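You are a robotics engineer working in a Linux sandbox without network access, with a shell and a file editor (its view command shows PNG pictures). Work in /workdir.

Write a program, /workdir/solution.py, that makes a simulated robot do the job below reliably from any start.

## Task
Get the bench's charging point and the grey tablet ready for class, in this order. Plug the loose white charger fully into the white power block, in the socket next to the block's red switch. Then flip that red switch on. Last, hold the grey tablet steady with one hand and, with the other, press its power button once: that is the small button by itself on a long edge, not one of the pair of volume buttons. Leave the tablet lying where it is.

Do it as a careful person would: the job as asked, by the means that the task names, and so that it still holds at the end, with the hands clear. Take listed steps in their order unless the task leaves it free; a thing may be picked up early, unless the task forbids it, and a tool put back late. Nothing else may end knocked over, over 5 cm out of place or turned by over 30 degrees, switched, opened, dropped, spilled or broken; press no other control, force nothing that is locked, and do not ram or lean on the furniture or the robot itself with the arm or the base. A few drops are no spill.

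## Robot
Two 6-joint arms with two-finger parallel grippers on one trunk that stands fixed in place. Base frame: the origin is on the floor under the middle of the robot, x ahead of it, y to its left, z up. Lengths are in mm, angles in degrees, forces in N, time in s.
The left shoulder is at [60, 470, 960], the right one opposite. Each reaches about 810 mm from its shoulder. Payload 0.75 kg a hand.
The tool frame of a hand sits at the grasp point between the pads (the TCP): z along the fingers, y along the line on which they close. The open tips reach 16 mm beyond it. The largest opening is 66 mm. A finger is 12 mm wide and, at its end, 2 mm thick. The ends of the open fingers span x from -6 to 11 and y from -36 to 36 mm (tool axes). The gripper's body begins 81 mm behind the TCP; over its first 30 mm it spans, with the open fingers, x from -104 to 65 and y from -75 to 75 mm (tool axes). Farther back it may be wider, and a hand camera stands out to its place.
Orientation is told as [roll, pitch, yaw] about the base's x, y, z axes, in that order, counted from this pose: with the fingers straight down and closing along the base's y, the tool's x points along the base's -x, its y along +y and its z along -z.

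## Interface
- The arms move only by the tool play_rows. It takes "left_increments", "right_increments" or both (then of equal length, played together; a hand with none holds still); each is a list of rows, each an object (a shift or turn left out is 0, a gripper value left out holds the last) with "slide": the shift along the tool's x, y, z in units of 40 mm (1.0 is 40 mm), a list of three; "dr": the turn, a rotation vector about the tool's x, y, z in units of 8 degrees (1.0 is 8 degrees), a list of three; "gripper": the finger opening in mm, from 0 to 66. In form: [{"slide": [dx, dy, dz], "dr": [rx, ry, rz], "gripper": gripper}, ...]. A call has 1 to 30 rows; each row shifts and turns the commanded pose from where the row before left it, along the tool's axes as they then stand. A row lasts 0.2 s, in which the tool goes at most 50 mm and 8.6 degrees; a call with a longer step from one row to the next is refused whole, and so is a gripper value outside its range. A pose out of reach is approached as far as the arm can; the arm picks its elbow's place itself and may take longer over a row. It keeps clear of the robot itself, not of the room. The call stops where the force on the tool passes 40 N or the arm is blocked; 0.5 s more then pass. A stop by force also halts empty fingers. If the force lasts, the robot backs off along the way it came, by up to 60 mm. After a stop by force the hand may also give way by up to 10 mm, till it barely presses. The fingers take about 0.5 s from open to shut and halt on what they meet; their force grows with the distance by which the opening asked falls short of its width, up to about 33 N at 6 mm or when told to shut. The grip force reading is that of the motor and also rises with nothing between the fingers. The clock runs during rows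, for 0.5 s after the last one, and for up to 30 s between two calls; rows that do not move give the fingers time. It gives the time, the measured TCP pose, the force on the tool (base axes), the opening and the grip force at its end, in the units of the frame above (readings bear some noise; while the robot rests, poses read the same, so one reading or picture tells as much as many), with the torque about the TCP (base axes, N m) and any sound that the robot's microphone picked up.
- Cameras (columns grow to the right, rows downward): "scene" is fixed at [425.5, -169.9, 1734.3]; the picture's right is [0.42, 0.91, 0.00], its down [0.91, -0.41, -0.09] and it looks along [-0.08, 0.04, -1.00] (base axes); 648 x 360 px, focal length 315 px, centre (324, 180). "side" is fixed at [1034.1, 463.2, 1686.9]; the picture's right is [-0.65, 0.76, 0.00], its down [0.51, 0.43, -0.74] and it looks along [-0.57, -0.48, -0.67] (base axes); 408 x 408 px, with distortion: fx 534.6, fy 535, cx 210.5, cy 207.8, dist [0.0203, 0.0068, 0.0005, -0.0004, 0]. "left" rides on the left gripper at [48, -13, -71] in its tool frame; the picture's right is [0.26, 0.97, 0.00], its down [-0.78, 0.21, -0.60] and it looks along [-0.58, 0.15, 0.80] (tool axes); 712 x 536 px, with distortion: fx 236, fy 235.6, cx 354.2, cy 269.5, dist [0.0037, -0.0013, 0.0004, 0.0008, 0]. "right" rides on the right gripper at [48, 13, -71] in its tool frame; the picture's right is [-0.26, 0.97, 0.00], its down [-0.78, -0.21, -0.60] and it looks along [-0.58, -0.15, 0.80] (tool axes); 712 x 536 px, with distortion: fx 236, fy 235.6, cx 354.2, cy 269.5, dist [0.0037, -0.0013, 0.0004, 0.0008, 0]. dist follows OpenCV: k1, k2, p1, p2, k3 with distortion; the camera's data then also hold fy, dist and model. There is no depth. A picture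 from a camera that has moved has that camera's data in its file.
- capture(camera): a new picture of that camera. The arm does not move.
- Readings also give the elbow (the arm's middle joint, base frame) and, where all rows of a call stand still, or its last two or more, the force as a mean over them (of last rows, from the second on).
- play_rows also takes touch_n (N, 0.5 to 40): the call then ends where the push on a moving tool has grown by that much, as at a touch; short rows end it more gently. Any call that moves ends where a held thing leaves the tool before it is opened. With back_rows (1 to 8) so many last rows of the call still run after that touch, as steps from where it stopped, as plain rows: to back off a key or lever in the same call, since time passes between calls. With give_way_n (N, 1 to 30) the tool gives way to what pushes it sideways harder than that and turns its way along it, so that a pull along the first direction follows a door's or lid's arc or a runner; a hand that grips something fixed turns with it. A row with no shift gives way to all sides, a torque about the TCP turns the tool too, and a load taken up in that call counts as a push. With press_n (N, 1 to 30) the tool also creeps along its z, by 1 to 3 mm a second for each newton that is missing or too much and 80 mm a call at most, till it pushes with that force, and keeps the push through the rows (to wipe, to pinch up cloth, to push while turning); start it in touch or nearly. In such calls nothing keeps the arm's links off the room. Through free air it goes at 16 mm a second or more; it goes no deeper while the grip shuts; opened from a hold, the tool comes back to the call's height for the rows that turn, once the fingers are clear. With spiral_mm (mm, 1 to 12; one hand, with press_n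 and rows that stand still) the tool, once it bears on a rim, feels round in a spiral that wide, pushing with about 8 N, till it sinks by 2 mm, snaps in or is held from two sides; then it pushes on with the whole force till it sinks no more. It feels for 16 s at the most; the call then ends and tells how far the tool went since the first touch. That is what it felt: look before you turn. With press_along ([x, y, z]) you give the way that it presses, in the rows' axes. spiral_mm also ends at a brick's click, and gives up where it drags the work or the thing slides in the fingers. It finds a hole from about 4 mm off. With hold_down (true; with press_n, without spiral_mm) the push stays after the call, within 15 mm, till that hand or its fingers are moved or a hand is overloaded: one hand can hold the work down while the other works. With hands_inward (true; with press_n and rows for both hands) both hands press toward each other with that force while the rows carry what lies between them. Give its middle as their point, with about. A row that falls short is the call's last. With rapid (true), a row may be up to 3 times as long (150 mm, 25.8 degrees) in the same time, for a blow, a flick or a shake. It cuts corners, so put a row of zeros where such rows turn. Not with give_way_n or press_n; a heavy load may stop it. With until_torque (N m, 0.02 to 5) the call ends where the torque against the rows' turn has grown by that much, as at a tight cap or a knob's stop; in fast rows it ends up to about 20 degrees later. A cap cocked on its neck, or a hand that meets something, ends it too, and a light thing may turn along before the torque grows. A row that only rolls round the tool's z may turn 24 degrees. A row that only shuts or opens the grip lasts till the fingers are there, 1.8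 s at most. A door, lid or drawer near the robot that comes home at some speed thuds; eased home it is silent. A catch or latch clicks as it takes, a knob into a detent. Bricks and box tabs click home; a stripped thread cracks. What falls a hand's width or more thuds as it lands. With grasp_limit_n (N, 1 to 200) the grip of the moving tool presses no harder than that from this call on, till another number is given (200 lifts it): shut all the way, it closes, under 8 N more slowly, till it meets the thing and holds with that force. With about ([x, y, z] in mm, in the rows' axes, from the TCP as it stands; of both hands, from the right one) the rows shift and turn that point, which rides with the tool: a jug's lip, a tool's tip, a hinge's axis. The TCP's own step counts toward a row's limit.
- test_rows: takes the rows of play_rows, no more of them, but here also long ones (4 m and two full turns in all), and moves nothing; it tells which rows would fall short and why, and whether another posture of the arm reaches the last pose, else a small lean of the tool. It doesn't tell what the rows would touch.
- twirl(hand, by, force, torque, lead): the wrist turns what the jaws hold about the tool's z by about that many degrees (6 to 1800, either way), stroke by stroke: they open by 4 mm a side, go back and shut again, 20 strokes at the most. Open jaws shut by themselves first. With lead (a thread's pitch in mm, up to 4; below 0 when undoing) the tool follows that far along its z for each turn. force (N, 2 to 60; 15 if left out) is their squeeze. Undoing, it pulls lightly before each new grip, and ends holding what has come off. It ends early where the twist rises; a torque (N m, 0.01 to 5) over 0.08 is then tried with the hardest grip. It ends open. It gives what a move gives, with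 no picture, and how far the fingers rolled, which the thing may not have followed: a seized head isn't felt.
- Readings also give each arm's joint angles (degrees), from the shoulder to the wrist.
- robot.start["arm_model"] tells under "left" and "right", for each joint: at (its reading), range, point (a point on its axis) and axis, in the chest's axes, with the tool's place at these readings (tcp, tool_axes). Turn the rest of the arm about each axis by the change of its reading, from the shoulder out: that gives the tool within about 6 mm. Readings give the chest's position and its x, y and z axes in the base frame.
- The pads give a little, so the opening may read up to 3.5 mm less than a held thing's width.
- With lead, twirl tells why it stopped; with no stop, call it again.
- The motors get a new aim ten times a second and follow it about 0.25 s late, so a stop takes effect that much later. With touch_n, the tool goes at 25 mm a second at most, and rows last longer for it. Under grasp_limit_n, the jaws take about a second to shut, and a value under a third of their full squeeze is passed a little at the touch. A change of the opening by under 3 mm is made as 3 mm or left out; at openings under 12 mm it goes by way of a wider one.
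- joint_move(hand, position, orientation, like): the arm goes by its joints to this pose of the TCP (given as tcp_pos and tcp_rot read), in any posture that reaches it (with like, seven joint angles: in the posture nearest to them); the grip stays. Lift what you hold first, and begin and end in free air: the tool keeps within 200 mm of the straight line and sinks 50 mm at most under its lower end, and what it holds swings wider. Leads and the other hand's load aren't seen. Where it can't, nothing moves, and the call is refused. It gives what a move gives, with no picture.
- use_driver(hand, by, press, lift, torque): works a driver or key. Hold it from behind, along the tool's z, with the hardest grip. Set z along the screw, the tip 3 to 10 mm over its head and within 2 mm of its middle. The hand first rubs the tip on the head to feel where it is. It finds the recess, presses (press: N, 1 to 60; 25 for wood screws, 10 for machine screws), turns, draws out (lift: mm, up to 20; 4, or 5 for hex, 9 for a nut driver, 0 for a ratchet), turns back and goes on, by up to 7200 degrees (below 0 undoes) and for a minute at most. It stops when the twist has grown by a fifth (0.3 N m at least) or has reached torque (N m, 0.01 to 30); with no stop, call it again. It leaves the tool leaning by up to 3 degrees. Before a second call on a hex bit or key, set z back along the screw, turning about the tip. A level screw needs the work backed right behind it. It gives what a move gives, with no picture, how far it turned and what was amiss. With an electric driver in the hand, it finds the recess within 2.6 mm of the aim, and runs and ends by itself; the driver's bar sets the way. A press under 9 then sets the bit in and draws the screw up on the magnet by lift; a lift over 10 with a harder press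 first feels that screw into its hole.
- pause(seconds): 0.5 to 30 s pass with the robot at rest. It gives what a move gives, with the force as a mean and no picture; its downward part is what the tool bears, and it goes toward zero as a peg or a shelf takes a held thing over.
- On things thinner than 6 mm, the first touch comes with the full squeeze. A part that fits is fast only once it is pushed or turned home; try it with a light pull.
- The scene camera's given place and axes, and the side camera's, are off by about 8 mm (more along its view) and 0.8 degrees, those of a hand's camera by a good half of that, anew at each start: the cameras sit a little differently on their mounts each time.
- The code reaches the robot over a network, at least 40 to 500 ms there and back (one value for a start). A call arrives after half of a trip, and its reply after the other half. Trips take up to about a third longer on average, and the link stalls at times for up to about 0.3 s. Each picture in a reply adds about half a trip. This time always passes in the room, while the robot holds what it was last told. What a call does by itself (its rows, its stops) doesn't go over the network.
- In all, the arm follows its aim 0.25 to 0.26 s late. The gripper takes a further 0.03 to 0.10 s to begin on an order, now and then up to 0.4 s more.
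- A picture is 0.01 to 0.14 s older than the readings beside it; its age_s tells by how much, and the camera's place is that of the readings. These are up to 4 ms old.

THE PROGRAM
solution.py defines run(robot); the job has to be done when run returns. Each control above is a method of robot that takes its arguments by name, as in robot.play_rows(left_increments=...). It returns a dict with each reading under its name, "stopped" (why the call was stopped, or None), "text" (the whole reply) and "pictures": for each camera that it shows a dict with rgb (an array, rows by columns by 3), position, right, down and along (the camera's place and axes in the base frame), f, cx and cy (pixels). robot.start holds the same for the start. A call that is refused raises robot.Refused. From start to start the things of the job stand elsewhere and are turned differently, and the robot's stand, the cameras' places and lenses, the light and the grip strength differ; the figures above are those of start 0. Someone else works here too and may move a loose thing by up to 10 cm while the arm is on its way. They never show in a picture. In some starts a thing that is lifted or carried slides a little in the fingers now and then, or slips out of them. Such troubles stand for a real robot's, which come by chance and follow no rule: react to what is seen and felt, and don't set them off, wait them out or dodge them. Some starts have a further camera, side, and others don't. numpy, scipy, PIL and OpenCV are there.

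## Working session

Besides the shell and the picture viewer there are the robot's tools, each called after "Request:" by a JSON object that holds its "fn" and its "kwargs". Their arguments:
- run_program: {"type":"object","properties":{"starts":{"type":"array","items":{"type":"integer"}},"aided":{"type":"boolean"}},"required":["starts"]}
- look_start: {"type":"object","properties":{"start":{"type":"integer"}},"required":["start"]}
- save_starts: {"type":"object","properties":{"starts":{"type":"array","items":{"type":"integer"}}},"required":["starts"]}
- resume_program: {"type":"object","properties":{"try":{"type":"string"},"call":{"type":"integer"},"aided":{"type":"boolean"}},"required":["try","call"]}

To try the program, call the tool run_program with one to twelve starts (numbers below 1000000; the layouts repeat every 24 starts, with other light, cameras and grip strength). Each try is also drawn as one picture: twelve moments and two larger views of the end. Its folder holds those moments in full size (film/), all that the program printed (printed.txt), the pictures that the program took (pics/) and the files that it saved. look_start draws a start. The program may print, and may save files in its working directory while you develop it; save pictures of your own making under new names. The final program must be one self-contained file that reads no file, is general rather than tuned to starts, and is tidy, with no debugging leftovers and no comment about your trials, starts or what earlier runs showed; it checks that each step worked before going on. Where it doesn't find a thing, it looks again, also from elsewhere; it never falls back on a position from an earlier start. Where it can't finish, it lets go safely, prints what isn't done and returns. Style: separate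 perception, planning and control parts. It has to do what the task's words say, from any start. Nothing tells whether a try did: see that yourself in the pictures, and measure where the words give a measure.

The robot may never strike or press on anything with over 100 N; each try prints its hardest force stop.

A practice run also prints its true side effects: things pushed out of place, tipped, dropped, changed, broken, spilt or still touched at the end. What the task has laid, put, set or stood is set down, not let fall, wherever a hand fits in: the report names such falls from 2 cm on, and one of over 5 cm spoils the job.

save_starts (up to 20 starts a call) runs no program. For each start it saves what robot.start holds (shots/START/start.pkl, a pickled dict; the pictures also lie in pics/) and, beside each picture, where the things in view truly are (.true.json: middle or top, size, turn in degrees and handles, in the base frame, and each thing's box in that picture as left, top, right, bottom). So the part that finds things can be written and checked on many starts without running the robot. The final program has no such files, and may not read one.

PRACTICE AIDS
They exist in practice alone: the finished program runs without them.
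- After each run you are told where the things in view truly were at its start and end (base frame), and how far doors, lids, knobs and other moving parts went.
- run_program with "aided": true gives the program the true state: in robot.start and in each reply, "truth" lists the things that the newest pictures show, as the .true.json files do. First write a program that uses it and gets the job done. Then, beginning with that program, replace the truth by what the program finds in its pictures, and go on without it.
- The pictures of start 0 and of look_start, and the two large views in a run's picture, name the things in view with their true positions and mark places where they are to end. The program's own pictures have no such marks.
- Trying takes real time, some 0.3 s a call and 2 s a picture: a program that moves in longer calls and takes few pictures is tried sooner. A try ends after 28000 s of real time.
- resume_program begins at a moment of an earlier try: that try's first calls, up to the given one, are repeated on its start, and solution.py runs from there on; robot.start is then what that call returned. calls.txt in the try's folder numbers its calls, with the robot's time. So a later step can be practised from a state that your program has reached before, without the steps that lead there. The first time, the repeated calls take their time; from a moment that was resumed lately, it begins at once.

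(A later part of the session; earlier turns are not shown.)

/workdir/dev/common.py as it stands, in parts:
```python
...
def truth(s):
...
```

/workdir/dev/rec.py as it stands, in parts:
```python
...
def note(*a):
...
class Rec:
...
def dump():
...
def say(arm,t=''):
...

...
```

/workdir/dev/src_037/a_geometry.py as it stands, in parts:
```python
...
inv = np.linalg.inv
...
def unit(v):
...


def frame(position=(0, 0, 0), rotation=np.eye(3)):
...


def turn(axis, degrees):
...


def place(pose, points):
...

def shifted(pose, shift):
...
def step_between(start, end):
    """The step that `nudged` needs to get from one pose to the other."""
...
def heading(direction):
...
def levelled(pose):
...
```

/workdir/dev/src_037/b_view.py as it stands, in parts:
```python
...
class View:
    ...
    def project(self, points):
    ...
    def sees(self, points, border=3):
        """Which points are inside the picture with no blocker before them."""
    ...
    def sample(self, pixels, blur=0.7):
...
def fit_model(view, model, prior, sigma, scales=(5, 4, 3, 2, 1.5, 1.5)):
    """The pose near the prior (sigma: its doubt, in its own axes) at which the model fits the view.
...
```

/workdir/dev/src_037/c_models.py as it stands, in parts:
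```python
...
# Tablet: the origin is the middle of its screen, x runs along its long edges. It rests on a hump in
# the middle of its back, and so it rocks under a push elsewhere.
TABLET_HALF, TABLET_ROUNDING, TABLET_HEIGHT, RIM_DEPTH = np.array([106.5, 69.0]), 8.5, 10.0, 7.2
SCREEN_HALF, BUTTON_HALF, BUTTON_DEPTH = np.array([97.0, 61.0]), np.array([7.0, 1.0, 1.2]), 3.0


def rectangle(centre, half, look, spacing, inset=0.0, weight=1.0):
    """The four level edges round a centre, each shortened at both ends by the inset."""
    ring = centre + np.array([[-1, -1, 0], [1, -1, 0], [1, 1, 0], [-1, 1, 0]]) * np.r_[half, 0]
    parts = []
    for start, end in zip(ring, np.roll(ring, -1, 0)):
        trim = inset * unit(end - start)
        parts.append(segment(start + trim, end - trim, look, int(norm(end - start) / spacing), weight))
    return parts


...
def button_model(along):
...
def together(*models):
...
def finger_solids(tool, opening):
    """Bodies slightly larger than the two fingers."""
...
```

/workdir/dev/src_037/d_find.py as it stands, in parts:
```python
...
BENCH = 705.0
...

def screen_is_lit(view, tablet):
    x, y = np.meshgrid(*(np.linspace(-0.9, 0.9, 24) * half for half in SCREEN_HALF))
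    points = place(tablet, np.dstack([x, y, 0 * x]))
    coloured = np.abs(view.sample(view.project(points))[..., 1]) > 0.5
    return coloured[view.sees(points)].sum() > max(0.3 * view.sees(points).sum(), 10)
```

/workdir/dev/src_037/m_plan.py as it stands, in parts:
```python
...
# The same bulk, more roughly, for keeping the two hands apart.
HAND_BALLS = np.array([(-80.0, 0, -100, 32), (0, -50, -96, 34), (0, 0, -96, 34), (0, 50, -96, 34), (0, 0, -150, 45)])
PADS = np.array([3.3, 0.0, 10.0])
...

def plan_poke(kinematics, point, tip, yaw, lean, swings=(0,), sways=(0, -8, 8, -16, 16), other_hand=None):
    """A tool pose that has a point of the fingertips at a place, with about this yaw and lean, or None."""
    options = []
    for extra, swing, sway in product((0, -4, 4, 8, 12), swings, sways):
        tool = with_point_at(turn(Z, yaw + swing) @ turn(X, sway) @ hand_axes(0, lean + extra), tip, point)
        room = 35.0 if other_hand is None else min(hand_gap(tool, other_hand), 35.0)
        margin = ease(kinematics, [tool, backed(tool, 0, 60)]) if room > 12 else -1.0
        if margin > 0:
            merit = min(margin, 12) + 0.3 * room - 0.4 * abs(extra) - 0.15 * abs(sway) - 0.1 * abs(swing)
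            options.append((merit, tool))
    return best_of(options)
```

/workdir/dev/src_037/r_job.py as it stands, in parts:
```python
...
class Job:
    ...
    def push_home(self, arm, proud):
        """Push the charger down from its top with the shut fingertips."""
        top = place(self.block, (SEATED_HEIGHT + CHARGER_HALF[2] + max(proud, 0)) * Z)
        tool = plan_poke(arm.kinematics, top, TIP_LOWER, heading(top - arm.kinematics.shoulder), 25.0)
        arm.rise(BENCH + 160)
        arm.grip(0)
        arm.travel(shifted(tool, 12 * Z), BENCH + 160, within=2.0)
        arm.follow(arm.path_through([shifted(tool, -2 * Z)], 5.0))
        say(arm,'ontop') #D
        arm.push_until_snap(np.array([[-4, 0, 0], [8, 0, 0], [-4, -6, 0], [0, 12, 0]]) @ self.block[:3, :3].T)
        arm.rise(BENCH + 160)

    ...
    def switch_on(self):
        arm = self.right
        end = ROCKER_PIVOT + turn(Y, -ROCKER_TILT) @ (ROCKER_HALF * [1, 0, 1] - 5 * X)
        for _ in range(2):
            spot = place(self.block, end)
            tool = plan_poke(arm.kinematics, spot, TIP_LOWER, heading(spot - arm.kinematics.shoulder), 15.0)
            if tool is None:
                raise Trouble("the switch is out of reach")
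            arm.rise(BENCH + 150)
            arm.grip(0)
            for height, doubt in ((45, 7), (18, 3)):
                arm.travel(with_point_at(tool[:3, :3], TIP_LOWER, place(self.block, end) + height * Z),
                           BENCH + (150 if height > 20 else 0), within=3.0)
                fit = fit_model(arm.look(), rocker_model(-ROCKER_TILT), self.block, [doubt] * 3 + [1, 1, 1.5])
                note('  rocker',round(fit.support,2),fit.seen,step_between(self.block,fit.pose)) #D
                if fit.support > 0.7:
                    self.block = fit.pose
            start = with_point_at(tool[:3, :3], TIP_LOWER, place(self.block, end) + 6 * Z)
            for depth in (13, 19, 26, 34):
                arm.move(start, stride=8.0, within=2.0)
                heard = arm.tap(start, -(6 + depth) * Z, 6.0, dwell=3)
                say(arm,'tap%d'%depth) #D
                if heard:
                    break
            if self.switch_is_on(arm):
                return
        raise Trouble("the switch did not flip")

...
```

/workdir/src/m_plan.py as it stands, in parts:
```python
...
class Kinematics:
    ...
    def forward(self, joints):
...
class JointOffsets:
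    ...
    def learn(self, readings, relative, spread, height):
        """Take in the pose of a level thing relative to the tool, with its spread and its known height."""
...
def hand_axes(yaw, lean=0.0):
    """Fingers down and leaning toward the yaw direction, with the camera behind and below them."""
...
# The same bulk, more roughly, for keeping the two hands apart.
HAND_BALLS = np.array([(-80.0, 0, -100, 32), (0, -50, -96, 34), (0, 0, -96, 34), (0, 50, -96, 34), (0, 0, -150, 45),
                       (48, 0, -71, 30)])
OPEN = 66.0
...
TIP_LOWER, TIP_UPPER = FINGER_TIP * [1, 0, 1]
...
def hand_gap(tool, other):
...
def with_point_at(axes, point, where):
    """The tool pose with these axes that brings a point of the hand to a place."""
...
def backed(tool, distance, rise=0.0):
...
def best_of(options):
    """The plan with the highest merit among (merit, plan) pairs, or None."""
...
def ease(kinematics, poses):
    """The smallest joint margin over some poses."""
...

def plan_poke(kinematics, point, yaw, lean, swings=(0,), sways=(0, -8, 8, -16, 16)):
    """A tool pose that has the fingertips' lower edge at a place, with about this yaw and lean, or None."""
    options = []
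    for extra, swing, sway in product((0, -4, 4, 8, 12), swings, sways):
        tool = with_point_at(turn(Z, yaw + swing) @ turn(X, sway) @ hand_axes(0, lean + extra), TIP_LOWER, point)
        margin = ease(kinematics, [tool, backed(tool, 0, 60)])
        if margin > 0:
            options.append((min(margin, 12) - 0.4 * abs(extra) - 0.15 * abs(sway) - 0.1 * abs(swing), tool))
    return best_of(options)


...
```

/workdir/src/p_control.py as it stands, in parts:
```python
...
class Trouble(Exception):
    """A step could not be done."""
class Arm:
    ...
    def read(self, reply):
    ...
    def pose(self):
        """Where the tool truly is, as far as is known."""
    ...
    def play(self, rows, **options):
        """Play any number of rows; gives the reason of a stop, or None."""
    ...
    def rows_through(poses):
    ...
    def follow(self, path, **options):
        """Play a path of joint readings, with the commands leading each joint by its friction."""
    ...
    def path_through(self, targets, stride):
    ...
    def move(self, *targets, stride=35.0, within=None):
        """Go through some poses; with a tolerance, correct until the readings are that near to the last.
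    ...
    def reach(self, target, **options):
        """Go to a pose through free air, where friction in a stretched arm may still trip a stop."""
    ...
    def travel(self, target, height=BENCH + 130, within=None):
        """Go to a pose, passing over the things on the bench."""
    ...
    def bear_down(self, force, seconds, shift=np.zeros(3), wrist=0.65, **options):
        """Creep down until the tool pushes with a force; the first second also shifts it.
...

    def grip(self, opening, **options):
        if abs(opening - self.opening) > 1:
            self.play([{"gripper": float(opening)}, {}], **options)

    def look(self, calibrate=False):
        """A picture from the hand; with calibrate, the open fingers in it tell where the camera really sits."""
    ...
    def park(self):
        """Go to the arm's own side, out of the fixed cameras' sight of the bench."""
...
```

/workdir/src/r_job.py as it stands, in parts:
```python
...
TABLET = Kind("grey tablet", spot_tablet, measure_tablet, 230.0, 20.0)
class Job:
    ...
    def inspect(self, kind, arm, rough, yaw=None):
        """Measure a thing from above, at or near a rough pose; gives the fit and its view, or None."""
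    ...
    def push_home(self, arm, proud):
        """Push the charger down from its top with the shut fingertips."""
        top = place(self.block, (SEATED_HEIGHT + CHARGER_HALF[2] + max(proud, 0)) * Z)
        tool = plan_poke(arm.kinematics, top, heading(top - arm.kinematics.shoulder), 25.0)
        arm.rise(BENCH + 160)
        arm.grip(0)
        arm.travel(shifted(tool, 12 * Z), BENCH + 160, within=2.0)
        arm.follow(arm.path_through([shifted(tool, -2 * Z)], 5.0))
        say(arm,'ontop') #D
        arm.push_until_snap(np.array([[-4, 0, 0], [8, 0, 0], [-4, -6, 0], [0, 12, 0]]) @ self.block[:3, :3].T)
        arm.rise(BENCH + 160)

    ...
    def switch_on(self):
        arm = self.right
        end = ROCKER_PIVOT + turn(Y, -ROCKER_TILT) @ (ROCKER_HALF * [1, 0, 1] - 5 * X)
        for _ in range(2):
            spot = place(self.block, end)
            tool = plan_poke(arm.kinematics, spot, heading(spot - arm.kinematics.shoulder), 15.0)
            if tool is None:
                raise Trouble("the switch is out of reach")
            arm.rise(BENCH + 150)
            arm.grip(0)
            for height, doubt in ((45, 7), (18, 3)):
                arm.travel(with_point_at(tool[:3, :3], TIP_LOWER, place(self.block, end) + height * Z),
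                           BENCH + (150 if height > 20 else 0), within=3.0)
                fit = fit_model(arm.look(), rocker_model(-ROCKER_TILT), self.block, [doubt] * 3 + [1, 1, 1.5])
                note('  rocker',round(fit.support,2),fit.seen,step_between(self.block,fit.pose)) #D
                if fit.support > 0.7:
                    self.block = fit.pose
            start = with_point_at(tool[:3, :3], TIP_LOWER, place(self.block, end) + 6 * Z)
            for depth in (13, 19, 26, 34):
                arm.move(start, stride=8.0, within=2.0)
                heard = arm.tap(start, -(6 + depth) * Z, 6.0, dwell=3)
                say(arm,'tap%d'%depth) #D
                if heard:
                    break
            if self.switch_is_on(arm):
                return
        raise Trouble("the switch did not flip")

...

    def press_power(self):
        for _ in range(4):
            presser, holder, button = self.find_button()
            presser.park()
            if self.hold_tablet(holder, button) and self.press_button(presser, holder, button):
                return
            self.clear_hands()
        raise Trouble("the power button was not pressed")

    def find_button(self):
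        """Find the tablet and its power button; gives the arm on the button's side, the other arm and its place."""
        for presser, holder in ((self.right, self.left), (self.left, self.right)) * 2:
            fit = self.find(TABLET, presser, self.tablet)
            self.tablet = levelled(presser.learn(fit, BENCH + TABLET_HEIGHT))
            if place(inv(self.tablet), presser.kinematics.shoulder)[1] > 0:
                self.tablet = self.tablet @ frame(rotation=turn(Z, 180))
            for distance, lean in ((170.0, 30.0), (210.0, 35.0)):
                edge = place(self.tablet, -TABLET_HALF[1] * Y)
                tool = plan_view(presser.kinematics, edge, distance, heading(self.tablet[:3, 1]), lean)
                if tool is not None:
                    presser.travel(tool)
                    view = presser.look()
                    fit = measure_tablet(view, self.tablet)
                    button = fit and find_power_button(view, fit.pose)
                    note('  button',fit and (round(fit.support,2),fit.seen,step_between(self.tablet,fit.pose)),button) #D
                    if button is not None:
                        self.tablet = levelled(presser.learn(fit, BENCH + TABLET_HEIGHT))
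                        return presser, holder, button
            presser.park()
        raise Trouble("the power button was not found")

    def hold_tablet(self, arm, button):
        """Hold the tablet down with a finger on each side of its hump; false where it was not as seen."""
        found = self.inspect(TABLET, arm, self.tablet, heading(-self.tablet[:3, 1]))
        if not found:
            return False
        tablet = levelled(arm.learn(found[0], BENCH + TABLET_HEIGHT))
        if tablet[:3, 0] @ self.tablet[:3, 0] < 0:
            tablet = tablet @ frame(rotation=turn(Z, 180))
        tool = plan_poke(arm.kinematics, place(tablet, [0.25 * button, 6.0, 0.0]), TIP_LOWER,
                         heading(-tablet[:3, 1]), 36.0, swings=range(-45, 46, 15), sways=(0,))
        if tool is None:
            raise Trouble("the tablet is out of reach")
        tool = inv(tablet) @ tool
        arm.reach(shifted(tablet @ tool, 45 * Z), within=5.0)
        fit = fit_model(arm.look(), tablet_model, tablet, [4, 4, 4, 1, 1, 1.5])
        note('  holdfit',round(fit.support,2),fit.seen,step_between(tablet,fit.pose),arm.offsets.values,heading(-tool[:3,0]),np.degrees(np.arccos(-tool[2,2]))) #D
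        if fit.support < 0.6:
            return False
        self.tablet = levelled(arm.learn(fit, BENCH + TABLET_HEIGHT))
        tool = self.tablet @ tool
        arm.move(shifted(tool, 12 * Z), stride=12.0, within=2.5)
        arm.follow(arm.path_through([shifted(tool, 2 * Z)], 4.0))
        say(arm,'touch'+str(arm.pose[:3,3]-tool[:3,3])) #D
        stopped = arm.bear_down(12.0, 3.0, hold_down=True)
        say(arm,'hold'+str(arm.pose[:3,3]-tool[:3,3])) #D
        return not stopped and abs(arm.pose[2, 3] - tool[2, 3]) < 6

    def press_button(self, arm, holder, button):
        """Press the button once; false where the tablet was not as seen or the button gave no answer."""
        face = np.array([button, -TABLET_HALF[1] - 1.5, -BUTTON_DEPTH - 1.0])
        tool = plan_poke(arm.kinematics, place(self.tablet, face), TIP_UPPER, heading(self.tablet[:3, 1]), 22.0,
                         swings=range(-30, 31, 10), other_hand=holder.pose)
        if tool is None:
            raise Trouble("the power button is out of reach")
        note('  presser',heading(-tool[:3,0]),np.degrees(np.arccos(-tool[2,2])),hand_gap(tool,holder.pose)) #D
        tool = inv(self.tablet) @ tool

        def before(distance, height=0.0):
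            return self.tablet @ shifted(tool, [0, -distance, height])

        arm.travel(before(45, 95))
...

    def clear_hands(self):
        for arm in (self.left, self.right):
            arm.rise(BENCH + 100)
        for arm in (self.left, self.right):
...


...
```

```bash
cd /workdir; python3 - <<'E'
p='src/m_plan.py'; s=open(p).read()
i=s.index('def plan_poke')
s=s[:i]+'''def plan_poke(kinematics, point, tip, yaw, lean, swings=(0,), sways=(0, -8, 8, -16, 16), other_hand=None):
    """A tool pose that has a point of the fingertips at a place, with about this yaw and lean, or None."""
    options = []
    for extra, swing, sway in product((0, -4, 4, 8, 12), swings, sways):
        tool = with_point_at(turn(Z, yaw + swing) @ turn(X, sway) @ hand_axes(0, lean + extra), tip, point)
        room = 30.0 if other_hand is None else min(hand_gap(tool, other_hand), 30.0)
        margin = ease(kinematics, [tool, backed(tool, 0, 60)]) if room > 12 else -1.0
        if margin > 0:
            merit = min(margin, 12) + 0.3 * room - 0.4 * abs(extra) - 0.15 * abs(sway) - 0.1 * abs(swing)
            options.append((merit, tool))
    return best_of(options)


def plan_stroke(kinematics, point, inward):
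    """The level shift that goes 1 mm inward at a point, if it can be along the swing of the first joint.

    That joint has little friction and keeps the height, so that the finger does not bounce on a button.
    """
    swing = np.cross(Z, point - kinematics.points[0])
    stroke = swing if abs(unit(swing) @ inward) > 0.42 else inward * [1, 1, 0]
    return stroke / (stroke @ inward)
'''
s=s.replace('''(0, 0, -150, 45),
                       (48, 0, -71, 30)])''','''(0, 0, -150, 45)])''')
open(p,'w').write(s)

p='src/c_models.py'; s=open(p).read()
s=s.replace('''# the middle of its back, and so it rocks under a push elsewhere.
''','''# the middle of its back, on which it spins easily; a push near an edge tips it until the rim rests too.
''').replace('''def rectangle(''','''def tipped(tablet, angle=TIPPING_ANGLE):
    """The tablet tipped toward its +y edge."""
    return tablet @ frame(HUMP_EDGE, turn(X, -angle)) @ frame(-HUMP_EDGE)


def rectangle(''',1).replace('''np.array([7.0, 1.0, 1.2]), 3.0
''','''np.array([7.0, 1.0, 1.2]), 3.0
HUMP_EDGE, TIPPING_ANGLE = np.array([0.0, 31.0, -TABLET_HEIGHT]), 4.4
''')
open(p,'w').write(s)

p='src/d_find.py'; s=open(p).read()
i=s.index('def screen_is_lit')
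s=s[:i]+'''def screen_is_lit(view, tablet):
    """A screen that is on has strong colours, one that is off is black or mirrors the room."""
    x, y = np.meshgrid(*(np.linspace(-0.9, 0.9, 24) * half for half in SCREEN_HALF))
    points = place(tablet, np.dstack([x, y, 0 * x]))
    points = points[view.sees(points)]
    coloured = view.sample(view.project(points))[:, 1] < -0.6
    note('  screen',len(points),round(coloured.mean(),2),np.percentile(view.sample(view.project(points))[:, 1],[10,50,90])) #D
    return coloured.sum() > max(0.3 * len(points), 10)
'''
open(p,'w').write(s)

p='src/p_control.py'; s=open(p).read()
s=s.replace('''    def grip(self, opening, **options):
        if abs(opening - self.opening) > 1:
            self.play([{"gripper": float(opening)}, {}], **options)
''','''    def relax(self):
        """Take the lead out of the commands, so that the joints neither creep nor jump on."""
        if not self.play(self.rows_through([self.kinematics.forward(self.joints + lead) for lead in (self.slack, 0)])):
            self.slack = np.zeros(6)

    def sweep(self, shift, stride):
        """Shift the tool a little, by the first joint alone where that goes the right way."""
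        path = self.path_through([shifted(self.pose, shift)], stride)
        if abs(unit(shift) @ unit((self.pose[:3, 3] - self.kinematics.points[0]) * [1, 1, 0])) < 0.1:
            path = [np.r_[joints[0], self.joints[1:]] for joints in path]
        return self.follow(path)

    def grip(self, opening):
        if abs(opening - self.opening) > 1:
            self.play([{"gripper": float(opening)}, {}])
''')
open(p,'w').write(s)

p='src/r_job.py'; s=open(p).read()
s=s.replace("top, heading(top","top, TIP_LOWER, heading(top").replace("spot, heading(spot","spot, TIP_LOWER, heading(spot")
i=s.index('    def press_power'); j=s.index('    def find_button')
s=s[:i]+'''    def press_power(self):
        was_lit = None
        for _ in range(4):
            presser, holder, button = self.find_button()
            lit = screen_is_lit(presser.look(), self.tablet)
            was_lit = lit if was_lit is None else was_lit
            if lit != was_lit:
                return
            presser.park()
            held = self.hold_tablet(holder, button)
            if held is not None and self.press_button(presser, holder, button,
                                                      lambda: screen_is_lit(holder.look(), held) != was_lit):
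                return
            self.clear_hands()
        raise Trouble("the power button was not pressed")

'''+s[j:]
i=s.index('    def hold_tablet'); j=s.index('    def clear_hands')
s=s[:i]+'''    def hold_tablet(self, arm, button):
        """Hold the tablet down across from the button; gives its pose as this arm sees it, or None."""
        found = self.inspect(TABLET, arm, self.tablet, heading(-self.tablet[:3, 1]))
        if not found:
            return None
        tablet = levelled(arm.learn(found[0], BENCH + TABLET_HEIGHT))
        if tablet[:3, 0] @ self.tablet[:3, 0] < 0:
            tablet = tablet @ frame(rotation=turn(Z, 180))
        tool = plan_poke(arm.kinematics, place(tablet, [0.25 * button, 53.0, 0.0]), TIP_LOWER,
                         heading(-tablet[:3, 1]), 28.0, swings=range(-45, 46, 15), sways=(0,))
        if tool is None:
            raise Trouble("the tablet is out of reach")
        tool = inv(tablet) @ tool
        arm.reach(shifted(tablet @ tool, 45 * Z), within=5.0)
        fit = fit_model(arm.look(), tablet_model, tablet, [4, 4, 4, 1, 1, 1.5])
        note('  holdfit',round(fit.support,2),fit.seen,step_between(tablet,fit.pose),arm.offsets.values,heading(-tool[:3,0]),np.degrees(np.arccos(-tool[2,2]))) #D
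        if fit.support < 0.6:
            return None
        tablet = levelled(arm.learn(fit, BENCH + TABLET_HEIGHT))
        tool = tablet @ tool
        arm.grip(36.0)
        arm.move(shifted(tool, 12 * Z), stride=12.0, within=2.5)
        arm.follow(arm.path_through([shifted(tool, 2 * Z)], 4.0))
        say(arm,'touch'+str(arm.pose[:3,3]-tool[:3,3])) #D
        stopped = arm.bear_down(12.0, 3.0, hold_down=True)
        say(arm,'hold'+str(arm.pose[:3,3]-tool[:3,3])) #D
        return tipped(tablet) if not stopped and abs(arm.pose[2, 3] - tool[2, 3] + 2) < 6 else None

    def sight_button(self, arm, holder, button, guesses, doubt):
        """Measure the held tablet and its button, starting from some guesses; false where it is not seen."""
        view = arm.look()
        view.blockers += finger_solids(holder.pose, holder.opening)
        fit = max((fit_model(view, together(tablet_model, button_model(button)), guess, doubt) for guess in guesses),
                  key=lambda fit: fit.support)
        note('  near',round(fit.support,2),fit.seen,step_between(self.tablet,fit.pose),np.degrees(fit.pose[2,:2]),fit.spread,self.robot.truth.get('grey tablet power button',{}).get('centre')) #D
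        if fit.support > 0.6:
            self.tablet = fit.pose
        return fit.support > 0.6

    def press_button(self, arm, holder, button, answered):
        """Press the button until the screen has answered; false where it has not."""
        lying, self.tablet = self.tablet, tipped(self.tablet)
        face = np.array([button, -TABLET_HALF[1] - 1.0, -BUTTON_DEPTH - 2.0])
        stroke = plan_stroke(arm.kinematics, place(self.tablet, face), self.tablet[:3, 1])
        face[0] -= 1.5 * stroke @ self.tablet[:3, 0]
        tool = plan_poke(arm.kinematics, place(self.tablet, face), TIP_UPPER, heading(self.tablet[:3, 1]), 20.0,
                         swings=range(-30, 31, 10), other_hand=holder.pose)
        if tool is None:
            raise Trouble("the power button is out of reach")
        note('  presser',heading(-tool[:3,0]),np.degrees(np.arccos(-tool[2,2])),hand_gap(tool,holder.pose),stroke) #D
        tool = inv(self.tablet) @ tool

        def before(distance, height=0.0):
            return shifted(self.tablet @ tool, height * Z - distance * stroke)

        arm.travel(backed(before(5), 35, 60), within=10.0)
        if not self.sight_button(arm, holder, button, [self.tablet, tipped(lying, 2.0), lying], [7, 7, 5, 2, 2, 3]):
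            return False
        for height in (45, 18):
            arm.move(before(5, height), stride=20.0, within=1 + height / 10)
            if not self.sight_button(arm, holder, button, [self.tablet], [2.5, 2.5, 2.5, 1, 1, 1]):
                return False
        arm.grip(0)
        arm.move(before(5), stride=6.0, within=1.2)
        arm.relax()
        arm.heard,holder.heard=[],[] #D
        note('  start',place(inv(self.tablet)@arm.pose,TIP_UPPER),arm.force) #D
        depth = place(inv(self.tablet) @ arm.pose, TIP_UPPER)[1] - face[1]
        for deeper in (7.0, 10.0):
            if answered() or arm.sweep((deeper - depth) * stroke, 4.5):
                break
            depth = deeper
            note('  in',place(inv(self.tablet)@arm.pose,TIP_UPPER),arm.force,arm.heard,holder.heard,arm.reply['left_ft_force']) #D
        arm.sweep(-(depth + 6) * stroke, 12.0)
        note('  out',place(inv(self.tablet)@arm.pose,TIP_UPPER),arm.heard,holder.heard) #D
        arm.move(backed(arm.pose, 20, 45), stride=15.0)
        arm.grip(OPEN)
        return answered()

'''+s[j:]
open(p,'w').write(s)
E
cd dev; cat > e23.py <<'E'
def run(robot):
    robot=Rec(robot); job=Job(robot); job.left.park(); job.right.park()
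    try:
        presser,holder,button=job.find_button(); lit=screen_is_lit(presser.look(),job.tablet); lying=job.tablet
        presser.park(); held=job.hold_tablet(holder,button)
        for k in range(6):
            was=lit; job.tablet=lying
            ok=job.press_button(presser,holder,button,lambda: screen_is_lit(holder.look(),held)!=was)
            lit=was!=ok
            robot.truth={}; robot.capture(camera='scene'); t=robot.truth.get('tablet',{})
            print(k,ok,presser.heard,holder.heard,t.get('centre'),t.get('yaw'))
        job.clear_hands()
    except Trouble as t: print('TROUBLE',t)
    finally: dump()
E
./mk.sh e23.py
```

```text
(no output)
```

Request:
{"fn": "run_program", "kwargs": {"starts": [0,1], "aided": true}}

```text
start 0: the program ran to its end; ended at 64 s after 27 calls; force stops 0; side effects: none; picture: runs/046_start0/film.png
truly, at the start (base frame, mm): charger middle [291.0, -62.0, 736.0], turned -65.0 degrees; desk socket middle [627.0, -285.0, 746.0], turned -90.0 degrees; power block switch middle [547.0, -280.0, 748.0], turned to -12.0 degrees (shut -12.0, open 12.0); tablet middle [340.0, 70.0, 710.0], turned 90.0 degrees; grey tablet power button middle [418.0, 2.0, 712.0], slid to -0.0 (shut 0.0, open 0.0); charging plug middle [465.0, 51.0, 708.0], turned 0.0 degrees; charging lead middle [452.0, -59.0, 711.0]
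truly, at the end (base frame, mm): charger middle [291.0, -62.0, 736.0], turned -65.0 degrees; desk socket middle [627.0, -285.0, 746.0], turned -90.0 degrees; power block switch middle [547.0, -280.0, 748.0], turned to -12.0 degrees (shut -12.0, open 12.0); tablet middle [340.0, 70.0, 710.0], turned 90.0 degrees; grey tablet power button middle [418.0, 2.0, 712.0], slid to -0.0 (shut 0.0, open 0.0); tablet middle [510.0, 565.0, 710.0], turned 176.0 degrees
truly, parts that move: power block switch turns from -12 (shut) to 12 (open) degrees: -12 at the start, -12 to -12 on the way, -12 at the end; grey tablet power button slides from 0 (shut) to 0 (open) mm: -0 at the start, -0 to -0 on the way, -0 at the end; spray bottle trigger turns from 0 (shut) to 20 (open) degrees: -0 at the start, -0 to -0 on the way, -0 at the end; grey tablet volume up button slides from 0 (shut) to 0 (open) mm: -0 at the start, -0 to -0 on the way, -0 at the end; grey tablet volume down button slides from 0 (shut) to 0 (open) mm: -0 at the start, -0 to -0 on the way, -0 at the end
TROUBLE the power button was not found

start 1: the program ran to its end; ended at 67 s after 27 calls; force stops 0; side effects: none; picture: runs/046_start1/film.png
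truly, at the start (base frame, mm): charger middle [296.0, -56.0, 736.0], turned -150.0 degrees; desk socket middle [627.0, -285.0, 746.0], turned -90.0 degrees; power block switch middle [547.0, -280.0, 748.0], turned to -12.0 degrees (shut -12.0, open 12.0); tablet middle [340.0, 70.0, 710.0], turned 90.0 degrees; grey tablet power button middle [418.0, 2.0, 712.0], slid to -0.0 (shut 0.0, open 0.0); charging plug middle [465.0, 51.0, 708.0], turned 0.0 degrees; charging lead middle [501.0, -76.0, 711.0]; spray bottle trigger middle [780.0, 13.0, 930.0], turned to -0.0 degrees (shut 0.0, open 20.0)
truly, at the end (base frame, mm): charger middle [296.0, -56.0, 736.0], turned -150.0 degrees; desk socket middle [627.0, -285.0, 746.0], turned -90.0 degrees; power block switch middle [547.0, -280.0, 748.0], turned to -12.0 degrees (shut -12.0, open 12.0); tablet middle [340.0, 70.0, 710.0], turned 90.0 degrees; grey tablet power button middle [418.0, 2.0, 712.0], slid to -0.0 (shut 0.0, open 0.0); tablet middle [510.0, 565.0, 710.0], turned 176.0 degrees
truly, parts that move: power block switch turns from -12 (shut) to 12 (open) degrees: -12 at the start, -12 to -12 on the way, -12 at the end; grey tablet power button slides from 0 (shut) to 0 (open) mm: -0 at the start, -0 to -0 on the way, -0 at the end; spray bottle trigger turns from 0 (shut) to 20 (open) degrees: -0 at the start, -0 to -0 on the way, -0 at the end; grey tablet volume down button slides from 0 (shut) to 0 (open) mm: -0 at the start, -0 to -0 on the way, -0 at the end; grey tablet volume up button slides from 0 (shut) to 0 (open) mm: -0 at the start, -0 to -0 on the way, -0 at the end
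TROUBLE the power button was not found
```

```bash
cd /workdir; ls; ls src dev | head -120; wc -l src/*.py; ls runs | tail -8
```

```text
__pycache__
dev
pics
runs
shots
solution.py
src
start0
dev:
a.png
b.png
base.py
base2.py
brief.sh
common.py
e1.py
e10.py
e11.py
e12.py
e13.py
e14.py
e15.py
e16.py
e17.py
e18.py
e19.py
e2.py
e20.py
e21.py
e22.py
e23.py
e3.py
e4.py
e5.py
e6.py
e7.py
e8.py
e9.py
ends.py
fingerfit.py
fol.py
kin.py
last.py
lib.py
mk.sh
mkres.py
mont.py
rec.py
show.py
src_030
src_037
t1.py
t10.py
t11.py
t12.py
t13.py
t14.py
t15.py
t16.py
t17.py
t18.py
t19.py
t2.py
t20.py
t21.py
t22.py
t23.py
t24.py
t25.py
t26.py
t3.py
t30.py
t31.py
t32.py
t33.py
t34.py
t35.py
t36.py
t37.py
t38.py
t39.py
t4.py
t40.py
t5.py
t6.py
t7.py
t8.py
t9.py
vis0.py
zoom.py

src:
a_geometry.py
b_view.py
c_models.py
d_find.py
m_plan.py
p_control.py
r_job.py
   70 src/a_geometry.py
  217 src/b_view.py
  106 src/c_models.py
  174 src/d_find.py
  253 src/m_plan.py
  203 src/p_control.py
  444 src/r_job.py
 1467 total
040_start100
041_start100
042_start100
043_start100
044_start100
045_start100
046_start0
046_start1
```

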